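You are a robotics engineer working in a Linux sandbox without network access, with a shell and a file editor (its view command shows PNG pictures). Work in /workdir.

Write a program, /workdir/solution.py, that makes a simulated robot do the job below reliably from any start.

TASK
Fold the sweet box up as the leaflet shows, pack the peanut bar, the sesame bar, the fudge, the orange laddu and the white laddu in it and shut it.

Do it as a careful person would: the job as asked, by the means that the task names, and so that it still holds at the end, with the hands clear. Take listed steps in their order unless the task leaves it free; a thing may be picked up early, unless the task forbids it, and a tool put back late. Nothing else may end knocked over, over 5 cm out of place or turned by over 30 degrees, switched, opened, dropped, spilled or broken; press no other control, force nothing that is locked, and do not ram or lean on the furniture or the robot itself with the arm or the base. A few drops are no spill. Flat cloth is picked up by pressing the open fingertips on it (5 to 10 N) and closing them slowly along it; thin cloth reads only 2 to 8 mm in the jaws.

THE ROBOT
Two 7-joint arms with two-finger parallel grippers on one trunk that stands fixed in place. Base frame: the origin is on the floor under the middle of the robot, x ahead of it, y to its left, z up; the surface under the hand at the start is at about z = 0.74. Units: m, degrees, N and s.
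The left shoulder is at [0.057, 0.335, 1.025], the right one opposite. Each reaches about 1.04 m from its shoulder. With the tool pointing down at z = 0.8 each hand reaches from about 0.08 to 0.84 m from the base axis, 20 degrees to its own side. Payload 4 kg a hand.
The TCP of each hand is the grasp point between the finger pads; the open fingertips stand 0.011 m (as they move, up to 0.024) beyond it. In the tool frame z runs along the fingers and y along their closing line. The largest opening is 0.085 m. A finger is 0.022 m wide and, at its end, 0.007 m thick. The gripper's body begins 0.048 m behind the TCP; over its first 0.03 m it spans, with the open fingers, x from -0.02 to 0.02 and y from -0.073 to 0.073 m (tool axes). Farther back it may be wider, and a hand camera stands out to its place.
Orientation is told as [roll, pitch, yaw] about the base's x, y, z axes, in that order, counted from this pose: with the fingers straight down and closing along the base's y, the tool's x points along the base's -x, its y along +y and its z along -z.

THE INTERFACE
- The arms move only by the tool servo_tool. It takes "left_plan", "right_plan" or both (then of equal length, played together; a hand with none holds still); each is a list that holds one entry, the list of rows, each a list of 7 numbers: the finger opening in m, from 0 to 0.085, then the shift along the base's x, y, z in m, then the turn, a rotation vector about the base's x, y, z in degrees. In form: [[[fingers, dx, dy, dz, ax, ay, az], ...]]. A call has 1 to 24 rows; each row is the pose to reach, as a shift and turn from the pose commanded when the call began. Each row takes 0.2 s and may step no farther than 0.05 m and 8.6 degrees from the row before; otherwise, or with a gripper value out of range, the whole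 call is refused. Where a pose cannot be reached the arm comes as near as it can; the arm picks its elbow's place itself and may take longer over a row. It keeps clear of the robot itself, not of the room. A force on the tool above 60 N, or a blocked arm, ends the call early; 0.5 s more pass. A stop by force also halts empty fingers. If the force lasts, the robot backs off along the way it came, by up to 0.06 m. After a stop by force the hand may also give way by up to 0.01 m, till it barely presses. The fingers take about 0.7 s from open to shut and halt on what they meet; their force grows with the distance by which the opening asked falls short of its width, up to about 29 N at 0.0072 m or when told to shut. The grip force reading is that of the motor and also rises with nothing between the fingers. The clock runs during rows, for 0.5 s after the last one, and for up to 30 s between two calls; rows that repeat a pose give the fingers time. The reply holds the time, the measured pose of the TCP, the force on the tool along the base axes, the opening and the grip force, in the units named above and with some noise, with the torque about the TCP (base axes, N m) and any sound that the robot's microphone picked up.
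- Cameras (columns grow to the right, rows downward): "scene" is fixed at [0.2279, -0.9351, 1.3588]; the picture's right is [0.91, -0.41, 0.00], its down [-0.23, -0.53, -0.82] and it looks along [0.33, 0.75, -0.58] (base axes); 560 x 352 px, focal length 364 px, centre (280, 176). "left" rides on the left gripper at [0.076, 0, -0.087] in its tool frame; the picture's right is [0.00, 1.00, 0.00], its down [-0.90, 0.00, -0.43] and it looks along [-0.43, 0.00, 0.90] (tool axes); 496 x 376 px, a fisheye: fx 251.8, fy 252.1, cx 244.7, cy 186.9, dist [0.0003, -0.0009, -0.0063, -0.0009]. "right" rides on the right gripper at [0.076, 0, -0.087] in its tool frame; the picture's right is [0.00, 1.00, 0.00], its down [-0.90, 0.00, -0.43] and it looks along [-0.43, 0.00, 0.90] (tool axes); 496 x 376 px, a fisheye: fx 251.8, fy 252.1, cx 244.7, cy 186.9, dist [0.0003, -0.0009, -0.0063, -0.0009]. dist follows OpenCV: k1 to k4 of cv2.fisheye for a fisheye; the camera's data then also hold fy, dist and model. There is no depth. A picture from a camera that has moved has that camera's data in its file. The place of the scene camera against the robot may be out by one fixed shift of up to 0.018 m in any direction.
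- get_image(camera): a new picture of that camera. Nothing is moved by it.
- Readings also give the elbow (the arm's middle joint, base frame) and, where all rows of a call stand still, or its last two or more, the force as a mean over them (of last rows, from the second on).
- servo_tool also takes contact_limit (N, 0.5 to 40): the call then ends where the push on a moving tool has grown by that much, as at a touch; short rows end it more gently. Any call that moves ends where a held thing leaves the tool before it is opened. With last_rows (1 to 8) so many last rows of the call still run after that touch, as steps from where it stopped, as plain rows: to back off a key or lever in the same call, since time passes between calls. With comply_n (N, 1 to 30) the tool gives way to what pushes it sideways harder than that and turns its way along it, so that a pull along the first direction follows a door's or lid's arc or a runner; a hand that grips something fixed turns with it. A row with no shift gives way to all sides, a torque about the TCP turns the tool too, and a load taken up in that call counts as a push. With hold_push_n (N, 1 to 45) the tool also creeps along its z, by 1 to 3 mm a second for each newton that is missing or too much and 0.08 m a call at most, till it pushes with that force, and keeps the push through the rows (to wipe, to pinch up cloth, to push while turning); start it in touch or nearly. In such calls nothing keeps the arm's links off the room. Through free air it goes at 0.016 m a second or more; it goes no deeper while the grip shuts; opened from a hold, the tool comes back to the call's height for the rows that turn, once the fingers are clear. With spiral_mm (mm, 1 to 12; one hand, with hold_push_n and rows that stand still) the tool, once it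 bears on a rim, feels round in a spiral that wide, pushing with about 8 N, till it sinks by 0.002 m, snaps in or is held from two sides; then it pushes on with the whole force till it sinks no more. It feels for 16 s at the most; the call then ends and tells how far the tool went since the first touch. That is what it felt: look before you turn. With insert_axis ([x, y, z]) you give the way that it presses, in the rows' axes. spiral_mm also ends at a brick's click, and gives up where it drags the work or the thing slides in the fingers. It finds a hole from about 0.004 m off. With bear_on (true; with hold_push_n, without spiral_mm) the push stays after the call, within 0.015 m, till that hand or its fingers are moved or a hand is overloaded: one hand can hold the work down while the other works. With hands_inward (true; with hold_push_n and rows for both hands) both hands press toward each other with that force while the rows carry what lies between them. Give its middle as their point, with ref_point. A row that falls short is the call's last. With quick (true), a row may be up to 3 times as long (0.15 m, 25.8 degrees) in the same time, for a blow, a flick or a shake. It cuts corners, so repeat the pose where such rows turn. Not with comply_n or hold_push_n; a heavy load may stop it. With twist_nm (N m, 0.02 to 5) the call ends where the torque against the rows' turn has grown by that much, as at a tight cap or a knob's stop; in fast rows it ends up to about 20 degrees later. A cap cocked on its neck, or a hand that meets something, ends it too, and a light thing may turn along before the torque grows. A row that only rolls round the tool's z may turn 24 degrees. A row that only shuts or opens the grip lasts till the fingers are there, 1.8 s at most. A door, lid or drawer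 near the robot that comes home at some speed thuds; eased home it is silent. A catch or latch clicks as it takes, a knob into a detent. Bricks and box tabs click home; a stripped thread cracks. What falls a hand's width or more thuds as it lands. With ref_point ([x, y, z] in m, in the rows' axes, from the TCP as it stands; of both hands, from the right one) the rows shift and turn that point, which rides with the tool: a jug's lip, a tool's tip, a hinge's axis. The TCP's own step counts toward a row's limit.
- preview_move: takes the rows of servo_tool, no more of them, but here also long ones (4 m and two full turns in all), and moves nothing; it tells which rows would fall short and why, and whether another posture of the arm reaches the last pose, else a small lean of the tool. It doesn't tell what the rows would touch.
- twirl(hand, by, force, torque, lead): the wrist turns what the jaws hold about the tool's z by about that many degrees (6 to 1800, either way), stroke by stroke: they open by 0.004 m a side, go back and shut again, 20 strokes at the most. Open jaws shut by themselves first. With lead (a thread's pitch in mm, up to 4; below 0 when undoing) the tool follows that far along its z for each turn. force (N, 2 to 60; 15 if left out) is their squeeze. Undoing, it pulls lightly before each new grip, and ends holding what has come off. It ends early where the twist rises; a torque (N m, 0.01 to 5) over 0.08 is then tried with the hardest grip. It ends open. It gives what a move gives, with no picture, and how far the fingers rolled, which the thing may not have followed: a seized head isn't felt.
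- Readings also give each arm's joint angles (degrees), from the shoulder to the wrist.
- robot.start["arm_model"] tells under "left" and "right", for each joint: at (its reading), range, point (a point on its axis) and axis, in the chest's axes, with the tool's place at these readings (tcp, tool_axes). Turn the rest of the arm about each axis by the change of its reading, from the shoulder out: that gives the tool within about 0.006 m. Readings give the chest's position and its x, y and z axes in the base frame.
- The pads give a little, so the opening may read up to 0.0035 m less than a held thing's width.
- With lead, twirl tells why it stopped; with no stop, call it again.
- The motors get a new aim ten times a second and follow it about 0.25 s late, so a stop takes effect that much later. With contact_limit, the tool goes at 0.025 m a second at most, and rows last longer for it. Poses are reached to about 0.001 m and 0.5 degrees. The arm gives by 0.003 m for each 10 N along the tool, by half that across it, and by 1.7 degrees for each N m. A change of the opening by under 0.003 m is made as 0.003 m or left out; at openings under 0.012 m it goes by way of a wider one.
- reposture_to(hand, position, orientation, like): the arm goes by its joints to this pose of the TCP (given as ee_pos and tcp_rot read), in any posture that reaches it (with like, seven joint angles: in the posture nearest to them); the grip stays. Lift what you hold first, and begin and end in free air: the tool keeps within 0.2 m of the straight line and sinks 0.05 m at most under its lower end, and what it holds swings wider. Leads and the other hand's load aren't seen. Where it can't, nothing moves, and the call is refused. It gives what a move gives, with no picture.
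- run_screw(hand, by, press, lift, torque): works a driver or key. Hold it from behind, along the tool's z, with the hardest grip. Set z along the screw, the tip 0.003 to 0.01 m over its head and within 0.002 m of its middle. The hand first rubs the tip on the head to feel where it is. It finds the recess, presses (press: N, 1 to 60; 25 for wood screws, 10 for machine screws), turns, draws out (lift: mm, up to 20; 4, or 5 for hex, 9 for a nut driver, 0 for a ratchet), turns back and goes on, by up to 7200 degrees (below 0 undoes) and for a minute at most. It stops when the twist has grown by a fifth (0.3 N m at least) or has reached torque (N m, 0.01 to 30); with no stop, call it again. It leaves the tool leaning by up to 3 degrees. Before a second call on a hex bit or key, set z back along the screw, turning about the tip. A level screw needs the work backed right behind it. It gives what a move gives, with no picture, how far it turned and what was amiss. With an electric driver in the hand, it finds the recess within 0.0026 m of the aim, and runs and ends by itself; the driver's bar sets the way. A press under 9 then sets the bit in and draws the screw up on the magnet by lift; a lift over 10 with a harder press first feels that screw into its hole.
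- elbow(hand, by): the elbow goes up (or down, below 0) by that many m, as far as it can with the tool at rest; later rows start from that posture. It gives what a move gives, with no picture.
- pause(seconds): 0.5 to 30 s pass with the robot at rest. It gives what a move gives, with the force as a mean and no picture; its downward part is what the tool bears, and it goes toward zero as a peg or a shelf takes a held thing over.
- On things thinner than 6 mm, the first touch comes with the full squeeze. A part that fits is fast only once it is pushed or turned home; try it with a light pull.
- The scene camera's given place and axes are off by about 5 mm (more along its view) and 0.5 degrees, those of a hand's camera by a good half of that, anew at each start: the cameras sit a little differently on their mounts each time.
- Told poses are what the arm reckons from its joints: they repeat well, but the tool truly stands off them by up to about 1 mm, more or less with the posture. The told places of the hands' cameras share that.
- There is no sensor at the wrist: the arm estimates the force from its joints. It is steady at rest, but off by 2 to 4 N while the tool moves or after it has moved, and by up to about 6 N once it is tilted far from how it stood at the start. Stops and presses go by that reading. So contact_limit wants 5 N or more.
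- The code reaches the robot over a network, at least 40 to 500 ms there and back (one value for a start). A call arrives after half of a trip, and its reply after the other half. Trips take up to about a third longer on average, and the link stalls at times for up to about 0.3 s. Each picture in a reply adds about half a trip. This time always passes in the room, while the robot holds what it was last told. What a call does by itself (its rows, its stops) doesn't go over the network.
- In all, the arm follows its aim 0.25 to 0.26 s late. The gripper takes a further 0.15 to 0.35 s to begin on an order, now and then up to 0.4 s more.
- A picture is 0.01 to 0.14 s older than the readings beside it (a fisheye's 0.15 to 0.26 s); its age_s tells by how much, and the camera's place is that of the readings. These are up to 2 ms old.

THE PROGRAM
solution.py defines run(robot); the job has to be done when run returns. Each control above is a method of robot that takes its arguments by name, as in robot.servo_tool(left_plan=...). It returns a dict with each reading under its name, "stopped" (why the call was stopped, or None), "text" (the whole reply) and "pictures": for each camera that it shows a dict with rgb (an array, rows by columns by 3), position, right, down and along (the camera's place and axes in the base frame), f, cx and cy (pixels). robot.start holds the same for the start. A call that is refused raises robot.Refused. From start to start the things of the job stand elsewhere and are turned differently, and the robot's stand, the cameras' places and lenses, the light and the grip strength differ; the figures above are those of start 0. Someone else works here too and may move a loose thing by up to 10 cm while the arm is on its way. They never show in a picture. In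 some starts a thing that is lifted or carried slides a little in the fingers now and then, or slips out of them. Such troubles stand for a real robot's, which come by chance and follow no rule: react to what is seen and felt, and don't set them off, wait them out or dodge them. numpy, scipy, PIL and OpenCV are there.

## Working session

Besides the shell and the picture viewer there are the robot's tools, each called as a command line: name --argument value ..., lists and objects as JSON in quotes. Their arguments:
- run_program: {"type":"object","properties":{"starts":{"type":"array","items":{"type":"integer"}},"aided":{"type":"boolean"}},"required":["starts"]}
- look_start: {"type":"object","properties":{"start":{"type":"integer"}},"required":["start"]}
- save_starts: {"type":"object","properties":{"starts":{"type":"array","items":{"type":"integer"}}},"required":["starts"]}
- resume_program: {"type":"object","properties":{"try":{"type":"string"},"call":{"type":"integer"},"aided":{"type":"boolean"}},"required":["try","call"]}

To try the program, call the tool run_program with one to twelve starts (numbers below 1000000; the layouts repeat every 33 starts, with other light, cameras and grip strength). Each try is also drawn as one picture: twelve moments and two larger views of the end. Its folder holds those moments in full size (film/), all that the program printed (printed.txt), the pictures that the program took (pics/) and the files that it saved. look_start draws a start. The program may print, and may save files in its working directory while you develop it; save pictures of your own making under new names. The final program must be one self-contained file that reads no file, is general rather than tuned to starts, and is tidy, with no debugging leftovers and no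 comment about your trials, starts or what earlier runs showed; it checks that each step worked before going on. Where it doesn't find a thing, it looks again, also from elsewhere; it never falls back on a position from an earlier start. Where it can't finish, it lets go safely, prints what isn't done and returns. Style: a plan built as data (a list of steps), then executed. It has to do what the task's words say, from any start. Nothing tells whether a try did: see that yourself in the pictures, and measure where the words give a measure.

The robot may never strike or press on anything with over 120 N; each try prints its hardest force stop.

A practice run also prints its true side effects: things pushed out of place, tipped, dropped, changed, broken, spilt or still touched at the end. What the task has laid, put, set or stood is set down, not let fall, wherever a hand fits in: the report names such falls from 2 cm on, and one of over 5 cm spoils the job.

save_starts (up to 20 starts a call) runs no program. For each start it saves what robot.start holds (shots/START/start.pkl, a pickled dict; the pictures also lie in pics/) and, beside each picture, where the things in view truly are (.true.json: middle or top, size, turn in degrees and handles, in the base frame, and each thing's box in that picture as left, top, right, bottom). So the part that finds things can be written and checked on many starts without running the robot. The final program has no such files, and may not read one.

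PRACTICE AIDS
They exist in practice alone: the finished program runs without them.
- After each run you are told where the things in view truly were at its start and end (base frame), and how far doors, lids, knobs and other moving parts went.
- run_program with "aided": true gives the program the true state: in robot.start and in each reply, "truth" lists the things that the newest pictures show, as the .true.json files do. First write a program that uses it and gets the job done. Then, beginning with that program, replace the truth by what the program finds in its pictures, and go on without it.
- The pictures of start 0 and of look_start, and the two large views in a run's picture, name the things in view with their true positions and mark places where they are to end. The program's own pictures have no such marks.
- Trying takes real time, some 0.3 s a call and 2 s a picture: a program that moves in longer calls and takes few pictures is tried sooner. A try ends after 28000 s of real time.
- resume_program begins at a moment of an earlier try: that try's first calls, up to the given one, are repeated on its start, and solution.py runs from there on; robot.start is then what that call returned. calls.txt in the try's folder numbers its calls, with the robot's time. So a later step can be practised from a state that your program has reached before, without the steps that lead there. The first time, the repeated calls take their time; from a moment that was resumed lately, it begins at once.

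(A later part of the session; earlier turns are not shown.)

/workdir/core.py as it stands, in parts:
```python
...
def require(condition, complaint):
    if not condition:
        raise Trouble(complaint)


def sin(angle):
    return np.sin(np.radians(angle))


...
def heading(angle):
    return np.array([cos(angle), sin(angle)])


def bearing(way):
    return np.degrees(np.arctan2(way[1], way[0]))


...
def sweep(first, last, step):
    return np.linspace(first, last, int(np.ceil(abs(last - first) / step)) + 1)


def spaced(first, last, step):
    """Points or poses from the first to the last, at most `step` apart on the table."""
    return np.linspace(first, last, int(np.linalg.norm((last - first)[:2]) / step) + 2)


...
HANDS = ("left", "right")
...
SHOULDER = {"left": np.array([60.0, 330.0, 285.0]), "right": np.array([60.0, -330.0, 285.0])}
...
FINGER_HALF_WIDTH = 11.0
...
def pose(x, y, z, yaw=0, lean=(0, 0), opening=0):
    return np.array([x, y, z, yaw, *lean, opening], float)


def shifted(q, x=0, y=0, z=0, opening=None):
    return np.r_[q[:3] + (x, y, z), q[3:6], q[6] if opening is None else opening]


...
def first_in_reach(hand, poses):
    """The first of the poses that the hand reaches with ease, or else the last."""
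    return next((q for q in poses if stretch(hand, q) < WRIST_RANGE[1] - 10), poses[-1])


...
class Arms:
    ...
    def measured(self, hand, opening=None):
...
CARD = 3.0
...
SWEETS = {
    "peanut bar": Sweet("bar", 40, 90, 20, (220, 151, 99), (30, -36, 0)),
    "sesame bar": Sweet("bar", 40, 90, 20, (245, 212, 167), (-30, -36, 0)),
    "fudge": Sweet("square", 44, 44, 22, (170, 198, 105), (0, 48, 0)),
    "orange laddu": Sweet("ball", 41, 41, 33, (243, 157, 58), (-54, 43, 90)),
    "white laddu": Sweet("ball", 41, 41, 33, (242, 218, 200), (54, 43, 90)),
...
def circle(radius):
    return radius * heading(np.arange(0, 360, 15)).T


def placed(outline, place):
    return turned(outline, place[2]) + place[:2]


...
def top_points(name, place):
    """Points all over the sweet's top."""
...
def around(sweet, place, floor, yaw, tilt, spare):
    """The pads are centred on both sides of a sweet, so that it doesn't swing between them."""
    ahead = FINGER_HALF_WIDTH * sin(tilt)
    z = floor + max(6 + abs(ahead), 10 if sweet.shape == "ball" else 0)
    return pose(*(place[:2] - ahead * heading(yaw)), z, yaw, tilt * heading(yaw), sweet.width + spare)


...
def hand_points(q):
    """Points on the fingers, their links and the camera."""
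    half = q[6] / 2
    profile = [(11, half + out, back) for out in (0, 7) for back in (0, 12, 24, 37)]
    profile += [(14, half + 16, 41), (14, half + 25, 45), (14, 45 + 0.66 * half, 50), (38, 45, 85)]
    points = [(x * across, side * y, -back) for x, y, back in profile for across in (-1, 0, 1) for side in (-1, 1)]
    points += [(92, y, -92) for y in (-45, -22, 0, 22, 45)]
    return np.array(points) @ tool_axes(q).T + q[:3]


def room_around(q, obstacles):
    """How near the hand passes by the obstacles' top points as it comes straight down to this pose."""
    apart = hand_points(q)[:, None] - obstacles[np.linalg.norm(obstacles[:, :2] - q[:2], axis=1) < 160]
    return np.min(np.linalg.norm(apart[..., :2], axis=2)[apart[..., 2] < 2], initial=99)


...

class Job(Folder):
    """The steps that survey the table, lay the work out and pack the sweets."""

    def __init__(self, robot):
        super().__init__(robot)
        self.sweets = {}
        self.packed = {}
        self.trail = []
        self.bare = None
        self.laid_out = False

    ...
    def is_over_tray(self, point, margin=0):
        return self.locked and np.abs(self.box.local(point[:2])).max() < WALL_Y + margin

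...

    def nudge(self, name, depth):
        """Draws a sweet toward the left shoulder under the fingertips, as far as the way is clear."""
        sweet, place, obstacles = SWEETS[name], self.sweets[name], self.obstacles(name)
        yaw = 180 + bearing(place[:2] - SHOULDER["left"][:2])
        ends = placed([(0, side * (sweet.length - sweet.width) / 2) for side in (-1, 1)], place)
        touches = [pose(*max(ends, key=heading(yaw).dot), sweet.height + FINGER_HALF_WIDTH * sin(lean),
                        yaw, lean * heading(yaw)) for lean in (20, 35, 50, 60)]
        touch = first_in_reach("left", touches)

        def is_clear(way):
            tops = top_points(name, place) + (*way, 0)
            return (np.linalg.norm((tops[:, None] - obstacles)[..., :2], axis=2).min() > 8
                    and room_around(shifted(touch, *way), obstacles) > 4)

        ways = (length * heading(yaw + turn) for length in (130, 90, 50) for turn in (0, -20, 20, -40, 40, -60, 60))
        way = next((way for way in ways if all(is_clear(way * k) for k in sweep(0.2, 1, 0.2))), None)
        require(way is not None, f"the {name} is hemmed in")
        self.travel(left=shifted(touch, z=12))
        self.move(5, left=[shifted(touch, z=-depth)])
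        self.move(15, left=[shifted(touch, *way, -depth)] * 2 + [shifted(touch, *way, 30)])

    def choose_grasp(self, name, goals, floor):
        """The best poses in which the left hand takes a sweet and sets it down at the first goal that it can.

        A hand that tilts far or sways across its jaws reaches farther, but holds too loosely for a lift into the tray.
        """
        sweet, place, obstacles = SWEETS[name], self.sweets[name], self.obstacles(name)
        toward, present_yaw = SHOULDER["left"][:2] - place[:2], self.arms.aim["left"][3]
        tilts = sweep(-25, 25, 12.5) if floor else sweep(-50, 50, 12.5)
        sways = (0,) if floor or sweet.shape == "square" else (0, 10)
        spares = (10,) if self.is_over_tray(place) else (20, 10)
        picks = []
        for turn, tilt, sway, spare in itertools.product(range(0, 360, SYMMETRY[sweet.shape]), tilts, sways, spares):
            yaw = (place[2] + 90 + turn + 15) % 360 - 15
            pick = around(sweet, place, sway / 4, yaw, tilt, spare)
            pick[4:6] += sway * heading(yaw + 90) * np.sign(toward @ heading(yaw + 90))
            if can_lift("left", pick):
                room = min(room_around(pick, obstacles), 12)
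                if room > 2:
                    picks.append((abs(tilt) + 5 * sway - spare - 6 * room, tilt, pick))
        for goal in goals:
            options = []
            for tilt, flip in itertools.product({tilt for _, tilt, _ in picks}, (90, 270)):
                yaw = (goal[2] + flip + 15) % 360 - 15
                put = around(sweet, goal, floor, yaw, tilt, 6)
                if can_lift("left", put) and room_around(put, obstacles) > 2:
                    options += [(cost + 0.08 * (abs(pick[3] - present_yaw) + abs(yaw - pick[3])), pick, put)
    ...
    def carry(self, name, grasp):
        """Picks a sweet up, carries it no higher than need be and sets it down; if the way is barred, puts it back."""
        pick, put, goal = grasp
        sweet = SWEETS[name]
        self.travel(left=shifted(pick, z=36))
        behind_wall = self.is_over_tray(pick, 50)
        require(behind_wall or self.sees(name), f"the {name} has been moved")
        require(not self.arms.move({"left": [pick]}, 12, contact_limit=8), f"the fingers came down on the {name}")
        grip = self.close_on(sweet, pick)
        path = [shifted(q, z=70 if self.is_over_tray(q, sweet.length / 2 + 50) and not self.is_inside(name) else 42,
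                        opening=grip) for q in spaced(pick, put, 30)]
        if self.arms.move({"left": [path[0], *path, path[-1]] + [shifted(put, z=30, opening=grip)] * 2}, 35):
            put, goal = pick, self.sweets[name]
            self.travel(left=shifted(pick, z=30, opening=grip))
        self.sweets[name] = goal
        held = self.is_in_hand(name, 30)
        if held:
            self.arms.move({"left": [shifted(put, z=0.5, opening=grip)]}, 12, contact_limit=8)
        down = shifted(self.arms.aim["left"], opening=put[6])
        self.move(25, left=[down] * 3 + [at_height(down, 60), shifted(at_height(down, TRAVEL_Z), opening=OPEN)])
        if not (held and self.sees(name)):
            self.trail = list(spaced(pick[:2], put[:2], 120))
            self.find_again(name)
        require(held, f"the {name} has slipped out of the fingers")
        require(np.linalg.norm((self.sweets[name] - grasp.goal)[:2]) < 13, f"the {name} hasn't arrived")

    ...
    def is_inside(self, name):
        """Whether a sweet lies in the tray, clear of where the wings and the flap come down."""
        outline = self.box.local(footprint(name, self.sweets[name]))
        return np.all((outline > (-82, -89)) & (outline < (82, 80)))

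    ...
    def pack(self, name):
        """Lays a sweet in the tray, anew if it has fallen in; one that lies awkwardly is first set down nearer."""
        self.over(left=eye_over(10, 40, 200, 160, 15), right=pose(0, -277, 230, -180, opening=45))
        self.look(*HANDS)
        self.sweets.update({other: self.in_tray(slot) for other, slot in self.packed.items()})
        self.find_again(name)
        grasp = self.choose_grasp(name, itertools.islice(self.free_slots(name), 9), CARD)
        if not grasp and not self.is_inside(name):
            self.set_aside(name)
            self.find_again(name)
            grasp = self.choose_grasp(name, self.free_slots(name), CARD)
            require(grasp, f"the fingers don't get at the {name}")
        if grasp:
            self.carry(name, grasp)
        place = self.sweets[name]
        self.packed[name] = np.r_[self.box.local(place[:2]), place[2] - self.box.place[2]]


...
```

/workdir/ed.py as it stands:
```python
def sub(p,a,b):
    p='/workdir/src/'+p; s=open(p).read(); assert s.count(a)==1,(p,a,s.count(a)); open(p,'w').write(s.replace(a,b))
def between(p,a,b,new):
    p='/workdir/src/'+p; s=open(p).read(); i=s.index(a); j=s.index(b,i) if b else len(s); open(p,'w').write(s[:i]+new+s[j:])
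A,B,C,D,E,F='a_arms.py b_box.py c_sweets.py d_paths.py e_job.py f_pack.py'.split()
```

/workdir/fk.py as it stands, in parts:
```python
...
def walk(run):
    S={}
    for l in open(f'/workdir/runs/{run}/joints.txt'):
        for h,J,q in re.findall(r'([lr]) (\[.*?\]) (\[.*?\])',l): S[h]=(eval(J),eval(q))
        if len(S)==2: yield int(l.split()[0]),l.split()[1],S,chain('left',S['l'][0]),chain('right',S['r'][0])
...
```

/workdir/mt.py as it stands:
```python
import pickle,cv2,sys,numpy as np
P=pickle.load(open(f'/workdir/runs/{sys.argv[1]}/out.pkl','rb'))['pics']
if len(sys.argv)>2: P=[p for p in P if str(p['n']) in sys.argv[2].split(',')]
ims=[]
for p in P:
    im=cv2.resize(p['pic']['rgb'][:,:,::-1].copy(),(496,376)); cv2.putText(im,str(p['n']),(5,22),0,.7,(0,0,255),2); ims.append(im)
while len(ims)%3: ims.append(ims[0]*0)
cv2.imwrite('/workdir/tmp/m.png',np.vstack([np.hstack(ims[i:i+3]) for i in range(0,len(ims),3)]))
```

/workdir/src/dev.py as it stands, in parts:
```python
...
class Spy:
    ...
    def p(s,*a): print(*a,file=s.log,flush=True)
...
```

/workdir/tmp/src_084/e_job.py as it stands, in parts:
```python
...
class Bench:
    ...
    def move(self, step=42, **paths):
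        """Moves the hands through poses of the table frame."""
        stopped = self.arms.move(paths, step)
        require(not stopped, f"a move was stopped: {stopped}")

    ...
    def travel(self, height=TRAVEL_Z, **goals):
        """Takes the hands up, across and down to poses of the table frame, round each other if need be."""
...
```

```bash
cd /workdir && cat > e3.py <<'EOF'
from ed import *
between(F,'    def nudge(','    def choose_grasp','''    def nudge(self, name, depth):
        """Draws a sweet under the fingertips away from the tray's walls, or else toward the left shoulder."""
        sweet, place, obstacles = SWEETS[name], self.sweets[name], self.obstacles(name)
        yaw = 180 + bearing(place[:2] - SHOULDER["left"][:2])

        def gap(way):
            return np.linalg.norm((top_points(name, place)[:, None] - obstacles)[..., :2] + way, axis=2).min()

        def is_clear(way):
            return gap(way) > min(8, 0.6 * np.linalg.norm(way)) and room_around(shifted(touch, *way), obstacles) > 4

        if self.is_over_tray(place, BY_THE_WALL):
            touch = pose(*place[:2], sweet.height + CARD * self.is_over_tray(place), yaw)
            ways = sorted(np.concatenate([circle(20), circle(35)]), key=gap, reverse=True)
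        else:
            ends = placed([(0, side * (sweet.length - sweet.width) / 2) for side in (-1, 1)], place)
            end = max(ends, key=heading(yaw).dot)
            touch = first_in_reach("left", [pose(*end, sweet.height + FINGER_HALF_WIDTH * sin(lean),
                                                 yaw, lean * heading(yaw)) for lean in (20, 35, 50, 60)])
            ways = [far * heading(yaw + turn) for far in (130, 90, 50) for turn in (0, -20, 20, -40, 40, -60, 60)]
        way = next((way for way in ways if all(is_clear(way * k) for k in sweep(0.2, 1, 0.2))), None)
        require(way is not None, f"the {name} is hemmed in")
        self.travel(left=shifted(touch, z=12))
        self.move(5, left=[shifted(touch, z=-depth)])
        self.move(15, left=[shifted(touch, *way, -depth)] * 2 + [shifted(touch, *way, 40)])

''')
sub(F,'''        spares = (10,) if self.is_over_tray(place) else (20, 10)
''','''        spares, least_room = ((10,), 4.5) if self.is_over_tray(place, BY_THE_WALL) else ((20, 10), 2)
''')
sub(F,'around(sweet, place, sway / 4, yaw','around(sweet, place, CARD * self.is_over_tray(place) + sway / 4, yaw')
sub(F,'if room > 2:','if room > least_room:')
sub(F,'self.is_over_tray(pick, 50)','self.is_over_tray(pick, BY_THE_WALL)')
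sub(F,'''        path = [shifted(q, z=70 if self.is_over_tray(q, sweet.length / 2 + 50) and not self.is_inside(name) else 42,
                        opening=grip) for q in spaced(pick, put, 30)]''','''        path = [shifted(q, z=70 if self.is_over_tray(q, sweet.length / 2 + BY_THE_WALL) else 42, opening=grip)
                for q in spaced(pick, put, 30)]''')
sub(F,'''class Job(Folder):''','''BY_THE_WALL = 50.0


class Job(Folder):''')
sub(F,'''        self.trail = []
        self.bare''','''        self.trail = []
        self.awkward = set()
        self.bare''')
sub(F,'''        if not grasp and not self.is_inside(name):
''','''        if not grasp and not (name in self.awkward and self.is_inside(name)):
            self.awkward.add(name)
''')
sub(D,'for out in (0, 7) for back','for out in (-7, -3.5, 0, 3.5, 7) for back')
EOF
python3 e3.py; tail -5 src/e_job.py; grep -n "def travel" -A22 src/e_job.py; cat mk.py
cat > h10.py <<'EOF'
_ts=Job.take_stock; _once=[]
def _take(j,after):
    if not _once:
        _once.append(1); j.arms.aim={h:j.arms.measured(h) for h in HANDS}; j.trail=[placed((30,90),j.box.place)]
    return _ts(j,after)
Job.take_stock=_take
EOF
./mk.py res=093_start12:21 stop=22 hook=h10.py
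```

```text
        self.box.angle.update({"lid": 90.0, "flap": 90.0})
        self.look(*HANDS, unknown={"lid": (45, 93)})
        require(self.gape() < 4, "the lid has come up again")


35:    def travel(self, height=TRAVEL_Z, **goals):
36-        """Takes the hands up, across and down to poses of the table frame, round each other if need be."""
37-        if self.holding and self.holding.hand in goals:
38-            self.holding = None
39-        aim = self.arms.aim
40-        enough = min(25, gap_between(**aim), gap_between(**{**aim, **goals})) - 3
41-        routes = []
42-        for aside in (0, 60, 120, 200):
43-            paths = {}
44-            for hand, goal in goals.items():
45-                up, down = (at_height(q, max(q[2], height)) for q in (aim[hand], goal))
46-                detour = [shifted(q, y=aside * np.sign(SHOULDER[hand][1])) for q in (up, down) if aside]
47-                paths[hand] = [up, *detour, down, goal, goal]
48-            routes.append((min(gap_between(**{**aim, **row}) for row in self.arms.rows(paths, 20)), paths))
49-            if routes[-1][0] >= enough:
50-                break
51-        self.move(**max(routes, key=lambda route: route[0])[1])
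52-        for hand in goals:
53-            self.arms.settle(hand)
54-
55-    def over(self, height=TRAVEL_Z, **goals):
56-        """Takes the hands up, across and down to poses of the box frame."""
57-        self.travel(height, **{hand: self.box.to_table(q) for hand, q in goals.items()})
#!/usr/bin/env python3
# mk.py final | mk.py [stop=N] [att=N] [res=RUN:STEP] [hook=file]
import sys,glob,pickle,base64,zlib,py_compile
s=''.join(open(f).read() for f in sorted(glob.glob('/workdir/src/?_*.py')))
open('/workdir/core.py','w').write(s)
if sys.argv[1:]!=['final']:
    o=dict(a.split('=') for a in sys.argv[1:]); st=''
    if 'res' in o:
        r,i=o['res'].split(':'); d=glob.glob(f'/workdir/runs/{r}')[0]; b=pickle.load(open(d+'/states.pkl','rb'))[int(i)]
        st=base64.b64encode(zlib.compress(b)).decode(); print('resume',d.split('/')[-1],'call',pickle.loads(b)['n'])
    s+=open('/workdir/src/dev.py').read()+f"STOP={o.get('stop',99)}\nSTATE={st!r}\n"+(f"ATTEMPTS={o['att']}\n" if 'att' in o else '')+(open(o['hook']).read() if 'hook' in o else '')
open('/workdir/solution.py','w').write(s); py_compile.compile('/workdir/solution.py',doraise=True)
resume 093_start12 call 266
```

resume_program --try "093_start12" --call 295 --aided true

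```text
start 12: the program ran to its end; ended at 549 s after 51 calls; force stops 0; side effects: none; picture: runs/094_start12/film.png
truly, at the start (base frame, m): sweet box middle [0.61, -0.121, 0.741], turned -166.0 degrees; peanut bar middle [0.764, 0.16, 0.75], turned 173.0 degrees; sweet box inside top [0.61, -0.123, 0.743], turned -166.0 degrees; sesame bar middle [0.612, 0.336, 0.75], turned 102.0 degrees; fudge middle [0.662, 0.15, 0.751], turned 88.0 degrees; orange laddu middle [0.57, 0.168, 0.756], turned -120.0 degrees; white laddu middle [0.795, 0.31, 0.756], turned -38.0 degrees; sweet box right side middle [0.496, -0.15, 0.741], turned to 0.0 degrees (shut 90.0, open 0.0); sweet box right front ear middle [0.466, -0.031, 0.741], turned to -0.0 degrees (shut 90.0, open 0.0); sweet box front wall middle [0.579, -0.002, 0.741], turned to -0.0 degrees (shut 90.0, open 0.0); sweet box right back ear middle [0.526, -0.268, 0.741], turned to 0.0 degrees (shut 90.0, open 0.0); sweet box wall top middle [0.572, 0.025, 0.741], turned to -0.0 degrees (shut 90.0, open 0.0); sweet box inner wall middle [0.565, 0.053, 0.741], turned to 0.0 degrees (shut 90.0, open 0.0); sweet box back wall middle [0.64, -0.239, 0.741], turned to -0.0 degrees (shut 90.0, open 0.0); sweet box left side middle [0.723, -0.092, 0.741], turned to 0.0 degrees (shut 90.0, open 0.0); sweet box left front ear middle [0.693, 0.027, 0.741], turned to -0.0 degrees (shut 90.0, open 0.0)
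truly, at the end (base frame, m): sweet box middle [0.567, -0.107, 0.741], turned 179.0 degrees; peanut bar middle [0.599, -0.143, 0.753], turned 179.0 degrees; sweet box inside top [0.567, -0.108, 0.743], turned 179.0 degrees; fudge middle [0.662, 0.15, 0.751], turned 88.0 degrees; sweet box left back ear middle [0.629, -0.201, 0.767], turned to 88.6 degrees (shut 90.0, open 0.0); sweet box left side middle [0.659, -0.108, 0.767], turned to 89.1 degrees (shut 90.0, open 0.0); sweet box lid flap middle [0.564, -0.416, 0.873], turned to 43.0 degrees (shut 90.0, open 0.0); sweet box back wall middle [0.566, -0.226, 0.753], turned to 27.7 degrees (shut 90.0, open 0.0); sweet box right back ear middle [0.503, -0.2, 0.767], turned to 88.7 degrees (shut 90.0, open 0.0); sweet box wall top middle [0.568, -0.013, 0.793], turned to 87.2 degrees (shut 90.0, open 0.0); sweet box right side middle [0.475, -0.106, 0.767], turned to 89.1 degrees (shut 90.0, open 0.0); sweet box inner wall middle [0.568, -0.017, 0.768], turned to 91.9 degrees (shut 90.0, open 0.0); sweet box left front ear middle [0.631, -0.014, 0.767], turned to 89.6 degrees (shut 90.0, open 0.0); sweet box left lid wing middle [0.652, -0.323, 0.828], turned to 89.0 degrees (shut 90.0, open 0.0); sweet box lid middle [0.564, -0.329, 0.809], turned to 0.8 degrees (shut 90.0, open 0.0); sweet box right lid wing middle [0.478, -0.321, 0.828], turned to 91.6 degrees (shut 90.0, open 0.0)
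truly, parts that move: sweet box right side turns from 90 (shut) to 0 (open) degrees: 0 at the start, 0 to 161.4 on the way, 89.1 at the end; sweet box right front ear turns from 90 (shut) to 0 (open) degrees: -0 at the start, -78.9 to 131.8 on the way, 89.6 at the end; sweet box front wall turns from 90 (shut) to 0 (open) degrees: -0 at the start, -0 to 91.5 on the way, 89.4 at the end; sweet box right back ear turns from 90 (shut) to 0 (open) degrees: 0 at the start, -78.9 to 172 on the way, 88.7 at the end; sweet box wall top turns from 90 (shut) to 0 (open) degrees: -0 at the start, -0 to 89.7 on the way, 87.2 at the end; sweet box inner wall turns from 90 (shut) to 0 (open) degrees: 0 at the start, 0 to 121.2 on the way, 91.9 at the end; sweet box back wall turns from 90 (shut) to 0 (open) degrees: -0 at the start, -0.8 to 27.7 on the way, 27.7 at the end; sweet box left side turns from 90 (shut) to 0 (open) degrees: 0 at the start, 0 to 160.6 on the way, 89.1 at the end
```

```bash
cd /workdir && grep -E "^(DD|XX| H|!!)|nudge|close_on|carry" runs/094_start12/log.txt | cut -c1-130; ./mk.py res=093_start19:22 stop=23 hook=h10.py
```

```text
DD  F275 true [ 23. -51.] y13 t0 | 0.75 [0,-2,18,0,180]
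DD  F281 true [0. 2.] y13 t0 | 0.82 [-1,-1,12,0,180] 0.82 [-1,-1,12,0,180]
  288 nudge:22 t494 L55,37,34 fr(3 -1 -0)
  289 nudge:23 t495 L55,36,21 fr(3 -1 -0)
  290 nudge:24 t497 L31,12,63 fr(3 -1 -0)
  297 carry:4 t513 L33,11,47 w50.0 g0 ask50.0 fr(1 -3 -1)
  298 carry:7 t515 L33,11,11 w50.0 g0 ask50.0 fr(1 -3 -1)
  299 close_on:5 t517 L33,11,11 w39.7 g1 fr(1 -3 -1)
  300 close_on:5 t519 L33,11,11 w39.3 g1 fr(1 -3 -1)
  301 close_on:5 t521 L33,11,11 w38.9 g2 fr(1 -3 -1)
  302 carry:11 t525 L137,351,38 w38.9 g1 ask38.6 fr(4 -1 0)
 H303 peanut bar 0.00 40
  304 carry:17 t527 L138,351,9 w38.9 g2 ask38.6 fr(5 -1 0)
  305 carry:19 t530 L138,350,90 w84.8 g0 ask85.0 fr(5 -1 0)
  309 carry:4 t535 L138,351,44 w60.1 g0 ask60.0 fr(3 -2 -0)
  311 carry:7 t538 L139,352,8 w60.1 g0 ask60.0 fr(3 -2 -0)
  312 close_on:5 t539 L139,351,9 w39.3 g1 fr(3 -2 -0)
  313 carry:11 t544 L31,-38,41 w39.3 g1 ask38.7
 H314 peanut bar 0.02 42
  315 carry:17 t546 L30,-39,12 w39.3 g1 ask38.7
  316 carry:19 t548 L30,-39,91 w85.0 g0 ask85.0
resume 093_start19 call 325
```

resume_program --try "093_start19" --call 344 --aided true

```text
start 19: the program ran to its end; ended at 851 s after 169 calls; force stops 0; side effects: none; picture: runs/095_start19/film.png
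truly, at the start (base frame, m): sweet box middle [0.613, -0.16, 0.741], turned 179.0 degrees; peanut bar middle [0.688, 0.139, 0.75], turned -86.0 degrees; sweet box inside top [0.613, -0.162, 0.743], turned 179.0 degrees; sesame bar middle [0.655, 0.297, 0.75], turned -92.0 degrees; fudge middle [0.493, 0.278, 0.751], turned 94.0 degrees; orange laddu middle [0.519, 0.138, 0.756], turned 178.0 degrees; white laddu middle [0.795, 0.105, 0.756], turned 117.0 degrees; sweet box right side middle [0.496, -0.158, 0.741], turned to 0.0 degrees (shut 90.0, open 0.0); sweet box right front ear middle [0.498, -0.036, 0.741], turned to -0.0 degrees (shut 90.0, open 0.0); sweet box right back ear middle [0.495, -0.28, 0.741], turned to 0.0 degrees (shut 90.0, open 0.0); sweet box front wall middle [0.615, -0.038, 0.741], turned to -0.0 degrees (shut 90.0, open 0.0); sweet box wall top middle [0.615, -0.009, 0.741], turned to -0.0 degrees (shut 90.0, open 0.0); sweet box inner wall middle [0.616, 0.02, 0.741], turned to 0.0 degrees (shut 90.0, open 0.0); sweet box back wall middle [0.612, -0.282, 0.741], turned to -0.0 degrees (shut 90.0, open 0.0); sweet box left side middle [0.73, -0.162, 0.741], turned to 0.0 degrees (shut 90.0, open 0.0); sweet box left front ear middle [0.732, -0.039, 0.741], turned to -0.0 degrees (shut 90.0, open 0.0)
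truly, at the end (base frame, m): sweet box middle [0.518, -0.19, 0.741], turned 180.0 degrees; peanut bar middle [0.549, -0.224, 0.753], turned -180.0 degrees; sweet box inside top [0.518, -0.192, 0.743], turned 180.0 degrees; sesame bar middle [0.489, -0.222, 0.753], turned -180.0 degrees; fudge middle [0.493, 0.278, 0.751], turned 94.0 degrees; orange laddu middle [0.519, 0.138, 0.756], turned 178.0 degrees; sweet box right side middle [0.426, -0.19, 0.767], turned to 89.2 degrees (shut 90.0, open 0.0); sweet box right back ear middle [0.455, -0.284, 0.767], turned to 88.2 degrees (shut 90.0, open 0.0); sweet box back wall middle [0.518, -0.31, 0.753], turned to 25.5 degrees (shut 90.0, open 0.0); sweet box left back ear middle [0.581, -0.284, 0.767], turned to 88.1 degrees (shut 90.0, open 0.0); sweet box wall top middle [0.518, -0.097, 0.793], turned to 86.8 degrees (shut 90.0, open 0.0); sweet box lid flap middle [0.518, -0.507, 0.859], turned to 43.8 degrees (shut 90.0, open 0.0); sweet box inner wall middle [0.518, -0.101, 0.768], turned to 92.4 degrees (shut 90.0, open 0.0); sweet box left side middle [0.61, -0.19, 0.767], turned to 89.2 degrees (shut 90.0, open 0.0); sweet box right front ear middle [0.455, -0.097, 0.767], turned to 89.6 degrees (shut 90.0, open 0.0); sweet box front wall middle [0.518, -0.093, 0.767], turned to 89.4 degrees (shut 90.0, open 0.0)
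truly, parts that move: sweet box right side turns from 90 (shut) to 0 (open) degrees: 0 at the start, 0 to 161.2 on the way, 89.2 at the end; sweet box right front ear turns from 90 (shut) to 0 (open) degrees: -0 at the start, -78.3 to 131.3 on the way, 89.6 at the end; sweet box right back ear turns from 90 (shut) to 0 (open) degrees: 0 at the start, -78.3 to 172 on the way, 88.2 at the end; sweet box front wall turns from 90 (shut) to 0 (open) degrees: -0 at the start, -0 to 91.8 on the way, 89.4 at the end; sweet box wall top turns from 90 (shut) to 0 (open) degrees: -0 at the start, -0 to 91.5 on the way, 86.8 at the end; sweet box inner wall turns from 90 (shut) to 0 (open) degrees: 0 at the start, 0 to 122.4 on the way, 92.4 at the end; sweet box back wall turns from 90 (shut) to 0 (open) degrees: -0 at the start, -0.9 to 26.8 on the way, 25.5 at the end; sweet box left side turns from 90 (shut) to 0 (open) degrees: 0 at the start, 0 to 161 on the way, 89.2 at the end
```

```bash
cd /workdir; grep -E "^(DD|XX| H|!!)|nudge:2[34]|draw_near:1[0-9]|carry:7" runs/095_start19/log.txt | cut -c1-110
```

```text
DD  F334 true [17. 27.] y89 t0 | 0.78 [-1,2,88,0,180] 0.77 [-2,2,88,0,180]
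DD  F340 true [ 1. -2.] y89 t0 | 0.80 [-2,1,88,0,180] 0.80 [-2,1,88,0,180]
  348 nudge:23 t579 L46,118,19 fl(-0 1 5)
  349 nudge:24 t581 L46,154,60
  357 carry:7 t594 L46,143,8 w49.6 g0 ask50.0 fl(-1 -0 4)
!! 358 stopped in row 6 (left hand): the held thing left the tool; the commanded pose is now the measured one
 H361 sesame bar 0.02 10
DD  F370 true [ -50. -164.] y84 t0 |
DD  F376 true [-25. -82.] y84 t0 | 0.86 [0,3,84,0,180] 0.86 [0,3,84,0,180]
DD  F382 true [-0. -3.] y84 t0 | 0.85 [-1,2,84,0,180] 0.85 [-1,2,84,0,180]
XX 384 pack the sesame bar: the sesame bar hasn't arrived
  400 carry:7 t675 L45,144,9 w50.4 g0 ask50.0
 H403 sesame bar 0.03 10
DD  F412 true [ -52. -162.] y84 t0 |
DD  F418 true [-27. -80.] y84 t0 | 0.87 [-1,1,84,0,180] 0.87 [-1,1,84,0,180]
DD  F424 true [ 1. -1.] y84 t0 | 0.85 [-1,0,84,0,180] 0.85 [-1,0,84,0,180]
XX 426 pack the sesame bar: the sesame bar hasn't arrived
  442 carry:7 t755 L44,146,8 w50.4 g0 ask50.0 fl(0 2 3)
 H445 sesame bar 0.02 10
DD  F454 true [ -52. -160.] y84 t0 |
DD  F460 true [-27. -79.] y84 t0 | 0.87 [-1,0,84,0,180] 0.87 [-1,0,84,0,180]
DD  F466 true [ 1. -0.] y84 t0 | 0.85 [0,0,84,0,180] 0.85 [-1,2,84,0,180]
XX 468 pack the sesame bar: the sesame bar hasn't arrived
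  481 carry:7 t828 L45,147,11 w49.9 g0 ask50.0 fl(-1 3 8)
 H491 sesame bar 0.08 42
```

```bash
cd /workdir && grep -E "^(!!)|close_on|carry:(4|7|11)|draw_near" runs/095_start19/log.txt | cut -c1-110 | head -40; grep -E "^(357|400|442|481) " runs/095_start19/joints.txt; python3 mt.py 095_start19 356,399,441
```

```text
  356 carry:4 t592 L46,143,44 w49.6 g0 ask50.0
  357 carry:7 t594 L46,143,8 w49.6 g0 ask50.0 fl(-1 -0 4)
  358 close_on:5 t597 L46,143,9 w44.4 g2
!! 358 stopped in row 6 (left hand): the held thing left the tool; the commanded pose is now the measured one
  359 close_on:5 t597 L46,143,9 w38.9 g2 R1,-276,230 w44.9 g0
  360 carry:11 t601 L95,308,36 w38.4 g0 ask38.3
  399 carry:4 t673 L46,144,44 w50.4 g0 ask50.0
  400 carry:7 t675 L45,144,9 w50.4 g0 ask50.0
  401 close_on:5 t677 L45,143,9 w38.9 g1
  402 carry:11 t680 L95,308,36 w38.4 g0 ask38.3
  441 carry:4 t753 L44,145,44 w50.4 g0 ask50.0
  442 carry:7 t755 L44,146,8 w50.4 g0 ask50.0 fl(0 2 3)
  443 close_on:5 t757 L44,145,9 w39.1 g1 fl(-0 1 3)
  444 carry:11 t760 L95,308,36 w38.4 g0 ask38.3
  479 carry:4 t826 L45,147,44 w49.6 g0 ask50.0
  481 carry:7 t828 L45,147,11 w49.9 g0 ask50.0 fl(-1 3 8)
  482 close_on:5 t830 L45,147,8 w38.9 g0 fl(1 3 3)
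  483 close_on:5 t832 L45,147,8 w38.4 g0 fl(1 2 3) *box-1,-5,-0
  484 close_on:5 t833 L45,147,8 w38.4 g0 fl(1 2 3)
  485 close_on:5 t835 L45,147,8 w38.9 g0
  486 close_on:5 t837 L45,147,8 w37.9 g0
  487 close_on:5 t838 L45,147,8 w37.9 g0
  488 close_on:5 t840 L45,147,7 w37.6 g1 fl(2 3 1)
  489 close_on:5 t842 L45,147,8 w37.2 g2 fl(0 3 1)
  490 carry:11 t847 L-30,-38,40 w37.2 g2 ask36.9
357 carry l [26, 56, -10, 71, 0, 49, -26] [565, -43, 8, 174, 1, 10]
400 carry l [25, 57, -14, 71, 3, 49, -28] [564, -41, 9, 174, 1, 10]
442 carry l [23, 57, -18, 71, 9, 48, -31] [563, -40, 8, 174, 1, 10]
481 carry l [33, 52, -11, 80, 24, 39, -51] [564, -38, 11, 174, -12, 2]Traceback (most recent call last):
  File "/workdir/mt.py", line 8, in <module>
    cv2.imwrite('/workdir/tmp/m.png',np.vstack([np.hstack(ims[i:i+3]) for i in range(0,len(ims),3)]))
                                     ~~~~~~~~~^^^^^^^^^^^^^^^^^^^^^^^^^^^^^^^^^^^^^^^^^^^^^^^^^^^^^^
    return _nx.concatenate(arrs, 0, dtype=dtype, casting=casting)
           ~~~~~~~~~~~~~~~^^^^^^^^^^^^^^^^^^^^^^^^^^^^^^^^^^^^^^^
ValueError: need at least one array to concatenate
```

View /workdir/tmp/m.png

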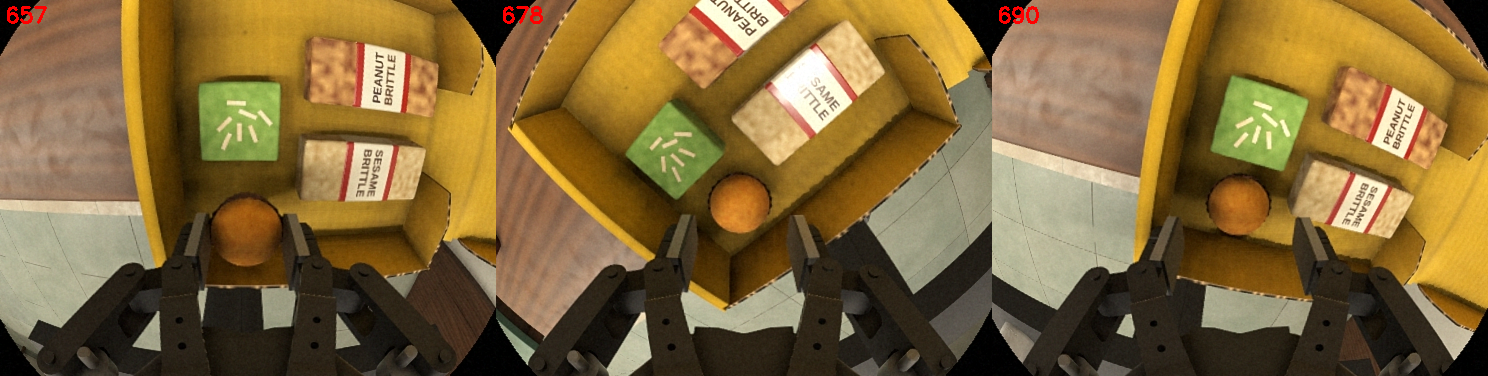

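```bash
cd /workdir && cat > t_w.py <<'EOF'
import glob,re,collections,numpy as np
R=collections.defaultdict(list)
for f in sorted(glob.glob('runs/0[6-9]*/log.txt')):
    if f<'runs/069': continue
    name=None; L=[]
    for l in open(f):
        m=re.match(r'== \d+ pack the (\w+)',l)
        if l.startswith('=='): name=m and m[1]
        m=re.search(r'close_on.* w([\d.]+) g(\d+)',l)
        if m: L.append((float(m[1]),int(m[2])))
        elif L and 'carry' in l:
            if name: R[name].append((L[-1][0],len(L),f[5:17]))
            L=[]
for n,v in R.items():
    print(n,len(v),np.percentile([a for a,_,_ in v],[0,5,25,50,75,95,100]).round(1),sorted(collections.Counter(b for _,b,_ in v).items()))
print(sorted(R['sesame'])[:10])
EOF
python3 t_w.py; python3 - <<'EOF'
import pickle
for s in ('093_start19','093_start7','093_start12'):
    P=pickle.load(open(f'/workdir/runs/{s}/out.pkl','rb'))['pics']
    print(s,{t['name']:t['size'] for p in P[:14] for t in p['truth'] or [] if 'bar' in t['name']})
EOF
grep -E "==.*pack|close_on" runs/093_start19/log.txt | head -12 | cut -c1-70
```

```text
peanut 146 [36.8 37.9 39.2 39.6 39.8 40.5 45.6] [(1, 102), (2, 20), (3, 7), (4, 3), (5, 5), (7, 3), (8, 2), (9, 2), (10, 2)]
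sesame 131 [36.4 37.6 39.2 39.6 39.7 44.4 45.1] [(1, 82), (2, 23), (3, 3), (4, 1), (5, 3), (6, 2), (7, 4), (8, 6), (9, 2), (10, 4), (11, 1)]
fudge 91 [41.6 43.1 43.2 43.5 43.6 44.  44.9] [(1, 44), (2, 25), (3, 13), (4, 7), (10, 1), (11, 1)]
orange 80 [38.4 39.6 39.9 40.3 40.4 40.6 45.2] [(1, 49), (2, 12), (3, 11), (4, 2), (5, 5), (6, 1)]
white 77 [39.3 40.  40.3 40.5 40.8 40.9 43.2] [(1, 59), (2, 13), (3, 2), (4, 1), (9, 2)]
[(36.4, 10, '092_start128'), (36.9, 10, '090_start128'), (37.2, 8, '090_start128'), (37.2, 8, '095_start19/'), (37.2, 9, '092_start128'), (37.2, 9, '092_start128'), (37.6, 7, '090_start133'), (37.6, 8, '090_start133'), (37.6, 8, '092_start133'), (37.6, 8, '092_start133')]
093_start19 {'peanut bar': [0.04, 0.09, 0.02], 'sesame bar': [0.04, 0.09, 0.02]}
093_start7 {'peanut bar': [0.04, 0.09, 0.02], 'sesame bar': [0.04, 0.09, 0.02]}
093_start12 {'peanut bar': [0.04, 0.09, 0.02], 'sesame bar': [0.04, 0.09, 0.02]}
== 21 pack the peanut bar (call 266, t 389)
  275 close_on:5 t404 L169,284,6 w39.1 g2
  320 close_on:5 t481 L99,166,8 w39.1 g3 fl(2 1 3)
== 22 pack the sesame bar (call 325, t 491)
  334 close_on:5 t506 L138,482,5 w38.4 g0
  335 close_on:5 t507 L138,482,6 w38.9 g1 R0,-277,230 w44.9 g0
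  336 close_on:5 t509 L138,482,6 w38.9 g0
  337 close_on:5 t510 L138,482,6 w38.9 g0
  338 close_on:5 t512 L138,482,6 w38.9 g0
  339 close_on:5 t514 L138,482,6 w38.9 g0
  340 close_on:5 t516 L138,482,6 w38.4 g1
  377 close_on:5 t600 L46,118,7 w45.6 g19 fl(-1 1 3) *box-2,8,-2
```

```bash
cd /workdir; cat > t_w.py <<'EOF'
import glob,re,collections,numpy as np
seen=set()
for f in sorted(glob.glob('runs/0[6-9]*/log.txt')):
    if f<'runs/069': continue
    name=None; L=[]; staged=False
    for l in open(f):
        if l.startswith('=='): name=' '.join(l.split()[4:5]); staged=False
        if 'staged' in l or l.startswith('DD'): staged=True
        m=re.search(r'(\d+) close_on\S* \S+ L(\S+) w([\d.]+) g(\d+)',l)
        if m: L.append(m.groups())
        elif L and not l.startswith('!!'):
            if len(L)>=5:
                J=[x for x in open(f.replace('log','joints')) if x.startswith(L[0][0]+' ')][0]
                s=f"{name} {'STAGED' if staged else ''} {re.findall(r'\[[^]]*\]',J)[1].replace(' ','')} "+' '.join(f'{w}/{g}' for _,_,w,g in L)
                if s not in seen: print(f[5:17],s); seen.add(s)
            L=[]
EOF
python3 t_w.py
```

```text
074_start56/ orange  [656,158,10,165,0,0] 40.0/1 40.0/1 40.0/1 48.3/0 39.7/2
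074_start72/ sesame  [544,156,6,48,0,0] 42.0/0 39.3/0 39.6/0 38.8/0 38.8/0 38.8/0 38.4/0 38.1/1 38.4/1 37.6/2 37.6/2
079_start100 fudge  [542,54,6,114,0,0] 46.1/0 43.2/0 43.2/0 43.2/0 43.2/1 42.7/1 43.2/0 43.2/1 42.0/1 42.0/2
079_start993 orange  [601,71,10,165,0,0] 39.9/1 39.9/0 39.9/1 37.6/20 39.6/3
082_start19/ orange  [518,139,10,165,0,0] 40.4/0 40.0/0 40.0/0 39.6/1 39.6/3
083_start101 sesame STAGED [807,-18,12,105,-10,36] 40.0/0 39.2/0 39.2/1 39.2/1 38.9/2
083_start996 sesame STAGED [544,156,6,48,0,0] 38.8/1 38.8/1 38.8/0 38.8/0 38.4/1
083_start996 white STAGED [588,-98,12,90,0,0] 43.5/9 43.5/9 43.2/9 43.2/10 43.2/13 43.2/13 43.2/16 43.2/16 43.2/19
083_start996 white STAGED [582,-98,12,90,0,0] 43.2/8 43.2/8 43.2/8 43.2/10 43.2/12 43.2/12 43.2/16 43.2/16 43.2/18
088_start6/l peanut STAGED [673,109,7,160,0,0] 43.7/0 43.2/1 43.7/0 43.2/1 43.2/1
090_start101 sesame STAGED [703,78,6,158,0,0] 41.6/0 39.2/1 39.2/0 39.2/0 39.2/1 38.9/2
090_start101 fudge STAGED [458,-30,6,118,0,0] 44.0/1 43.5/1 43.5/1 44.0/1 45.9/1 42.9/0 42.4/0 42.9/0 42.1/0 42.1/1 41.6/1
090_start128 sesame STAGED [572,71,6,70,0,0] 41.3/0 38.4/0 39.2/0 38.4/0 38.4/0 38.0/0 38.4/0 37.6/0 37.6/1 36.9/2
090_start128 sesame STAGED [547,84,6,80,0,0] 39.2/0 38.4/0 38.4/0 38.8/0 37.6/0 37.6/1 38.0/0 37.2/1
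090_start133 peanut STAGED [690,76,8,138,-9,8] 38.4/13 38.8/0 38.4/0 38.8/0 38.4/0 37.6/0 38.0/0 37.6/1 36.8/3
090_start133 peanut STAGED [627,36,6,120,0,0] 38.8/0 38.4/0 38.8/0 38.4/0 38.8/0 38.0/0 37.6/2
090_start133 peanut STAGED [733,177,9,168,-12,3] 38.4/0 38.8/0 38.8/0 38.4/0 38.4/0 38.0/0 37.6/1 37.2/1 37.2/1 36.8/3
090_start133 sesame STAGED [527,67,7,82,0,0] 41.2/0 38.4/0 38.8/0 38.4/0 38.8/0 38.4/0 38.0/1 37.6/1
090_start133 sesame STAGED [581,11,5,88,0,0] 38.8/0 39.2/0 38.8/0 38.4/0 38.4/1 38.0/0 38.0/1
090_start133 sesame STAGED [581,10,5,90,0,0] 39.2/0 38.4/0 38.4/0 38.8/0 38.4/0 38.4/0 37.6/2
090_start19/ peanut STAGED [628,-17,8,140,-10,8] 38.4/0 38.9/0 38.9/0 38.4/0 38.9/0 38.4/1 37.9/2
091_start128 peanut STAGED [683,74,8,192,-12,-3] 38.4/0 38.8/0 39.2/0 38.8/1 38.8/1
092_start128 sesame STAGED [591,171,7,62,0,0] 42.3/0 38.4/0 38.4/0 38.8/0 38.8/0 38.0/0 38.0/0 37.6/1 37.2/1
092_start128 sesame STAGED [573,71,6,72,0,0] 39.2/1 38.4/0 38.4/0 38.8/0 38.0/0 37.6/0 38.0/0 37.6/1 37.2/1
092_start128 sesame STAGED [599,126,7,88,0,0] 38.8/0 39.2/0 38.8/0 38.0/0 38.4/0 37.6/0 38.0/0 36.9/0 36.9/0 36.4/0
092_start128 sesame STAGED [599,127,5,88,0,0] 38.4/0 39.2/0 38.4/0 38.8/0 37.6/0 37.6/0 38.0/0 37.2/0 36.9/0 36.4/0
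092_start133 sesame STAGED [527,67,6,82,0,0] 40.4/2 38.4/0 38.8/0 38.4/0 38.4/0 38.4/1 38.0/0 38.0/1
092_start133 sesame STAGED [517,5,8,82,2,12] 38.4/0 38.8/0 38.4/0 38.4/0 38.8/0 38.0/0 38.0/0 37.6/1
092_start133 sesame STAGED [522,-18,7,102,-2,12] 38.8/0 38.4/0 38.8/0 38.8/0 38.4/0 38.0/1 37.6/1 37.6/2
092_start133 orange STAGED [473,-36,9,255,3,12] 39.2/0 39.2/0 38.8/0 38.8/0 38.4/1
092_start133 orange STAGED [461,-128,9,165,12,-3] 39.6/0 39.6/0 38.8/0 39.2/0 38.4/1 38.4/1
092_start19/ peanut STAGED [651,52,8,160,-12,4] 38.4/0 38.4/0 38.9/0 38.9/0 38.4/0 38.4/1 37.9/1 37.9/1
092_start19/ peanut STAGED [578,9,6,140,0,0] 38.4/0 38.9/0 39.1/0 38.4/0 37.9/1
092_start19/ peanut STAGED [617,122,8,160,-12,4] 39.1/0 38.4/0 38.9/0 38.4/0 38.4/1
092_start19/ sesame STAGED [655,298,5,178,0,0] 38.4/0 38.9/0 38.9/0 39.1/0 38.9/1 38.9/0 38.4/1
092_start19/ sesame STAGED [559,11,6,124,0,0] 38.9/0 38.9/0 38.9/0 38.9/0 38.4/1 37.9/1
092_start19/ sesame STAGED [617,65,5,94,0,0] 39.1/0 39.1/0 38.9/0 38.9/0 38.4/1
092_start25/ peanut STAGED [652,62,9,116,-5,11] 41.6/0 38.7/0 38.7/0 38.7/0 38.7/0 38.4/1 38.4/0 37.6/1 37.6/2
092_start25/ peanut STAGED [660,64,8,116,-6,11] 38.7/0 38.7/0 38.7/0 38.4/0 38.0/1 38.0/0 38.0/1
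092_start25/ orange STAGED [611,80,10,165,0,0] 40.4/0 40.0/1 40.0/0 46.4/2 39.6/2
093_start128 peanut STAGED [683,76,9,192,-12,-3] 41.6/0 38.8/0 38.8/1 38.8/0 38.8/0 38.4/1 38.4/0 35.2/21 37.6/1 37.2/2
093_start128 peanut STAGED [664,26,8,168,-12,3] 38.4/0 38.4/0 38.4/0 38.8/0 38.4/0 38.0/0 37.6/0 37.6/2
093_start19/ sesame STAGED [654,298,5,178,0,0] 38.4/0 38.9/1 38.9/0 38.9/0 38.9/0 38.9/0 38.4/1
093_start19/ sesame STAGED [565,-68,7,178,0,0] 45.6/19 45.6/19 45.6/18 45.1/19 45.1/19 45.1/22 44.9/22 44.4/21 44.4/23 43.9/23
093_start19/ sesame STAGED [565,-60,6,178,0,0] 44.4/15 44.4/16 44.4/16 44.4/15 44.4/16 43.9/19 43.9/19 43.9/18 43.9/20 43.9/23
093_start19/ sesame STAGED [566,-53,7,178,0,0] 44.4/16 44.4/16 44.4/15 44.4/16 44.4/15 43.9/18 43.9/20 43.9/18 43.9/21 43.9/23
093_start25/ peanut STAGED [747,362,9,182,-12,-1] 41.6/0 38.7/1 39.3/0 38.7/1 38.4/2
093_start25/ peanut STAGED [708,46,8,154,-11,6] 39.3/0 39.3/1 39.3/0 38.7/1 38.4/1
093_start7/l sesame STAGED [512,-50,66,85,0,0] 38.4/0 38.8/0 38.4/0 38.8/0 38.4/0 37.7/1 37.9/2
093_start7/l sesame STAGED [509,-56,54,87,0,0] 38.4/0 39.2/0 38.4/0 38.4/0 37.7/1 37.9/0 37.2/1 37.2/1 37.2/1 38.8/0 36.0/0
093_start7/l sesame STAGED [506,-63,52,87,0,0] 38.4/0 38.8/0 39.2/0 38.4/0 38.8/0 37.7/0 37.7/0 37.2/0 37.2/0 36.4/0
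093_start7/l sesame STAGED [504,-64,51,90,0,0] 38.4/0 38.4/0 38.8/0 38.8/0 38.4/0 37.7/0 37.7/0 36.8/0 36.8/0 36.0/0
093_start7/l sesame STAGED [504,-65,51,90,0,0] 38.4/0 38.8/0 38.8/0 37.9/0 38.4/0 37.9/0 37.2/0 37.7/0 36.0/0 36.0/0
095_start19/ sesame STAGED [563,-39,8,174,-13,1] 38.9/0 38.4/0 38.4/0 38.9/0 37.9/0 37.9/0 37.6/1 37.2/2
```

```bash
cd /workdir; ./mk.py final && rm -rf tmp/src_096 && cp -r src tmp/src_096 && cp solution.py tmp/solution_096.py && wc solution.py && awk 'length>120' solution.py; grep -n -i -E "truth|pickle|open\(|debug|trial|run0|start [0-9]|TODO" solution.py; python3 - <<'EOF'
import ast,re,collections
s=open('/workdir/solution.py').read(); t=ast.parse(s)
names=[n.name for n in ast.walk(t) if isinstance(n,(ast.FunctionDef,ast.ClassDef))]+[x.id for n in t.body if isinstance(n,ast.Assign) for x in ast.walk(n) if isinstance(x,ast.Name) and isinstance(x.ctx,ast.Store)]
print('unused:',[n for n in set(names) if len(re.findall(r'\b'+n+r'\b',s))<2])
EOF
```

```text
 1873 11791 95667 solution.py
unused: ['run']
```

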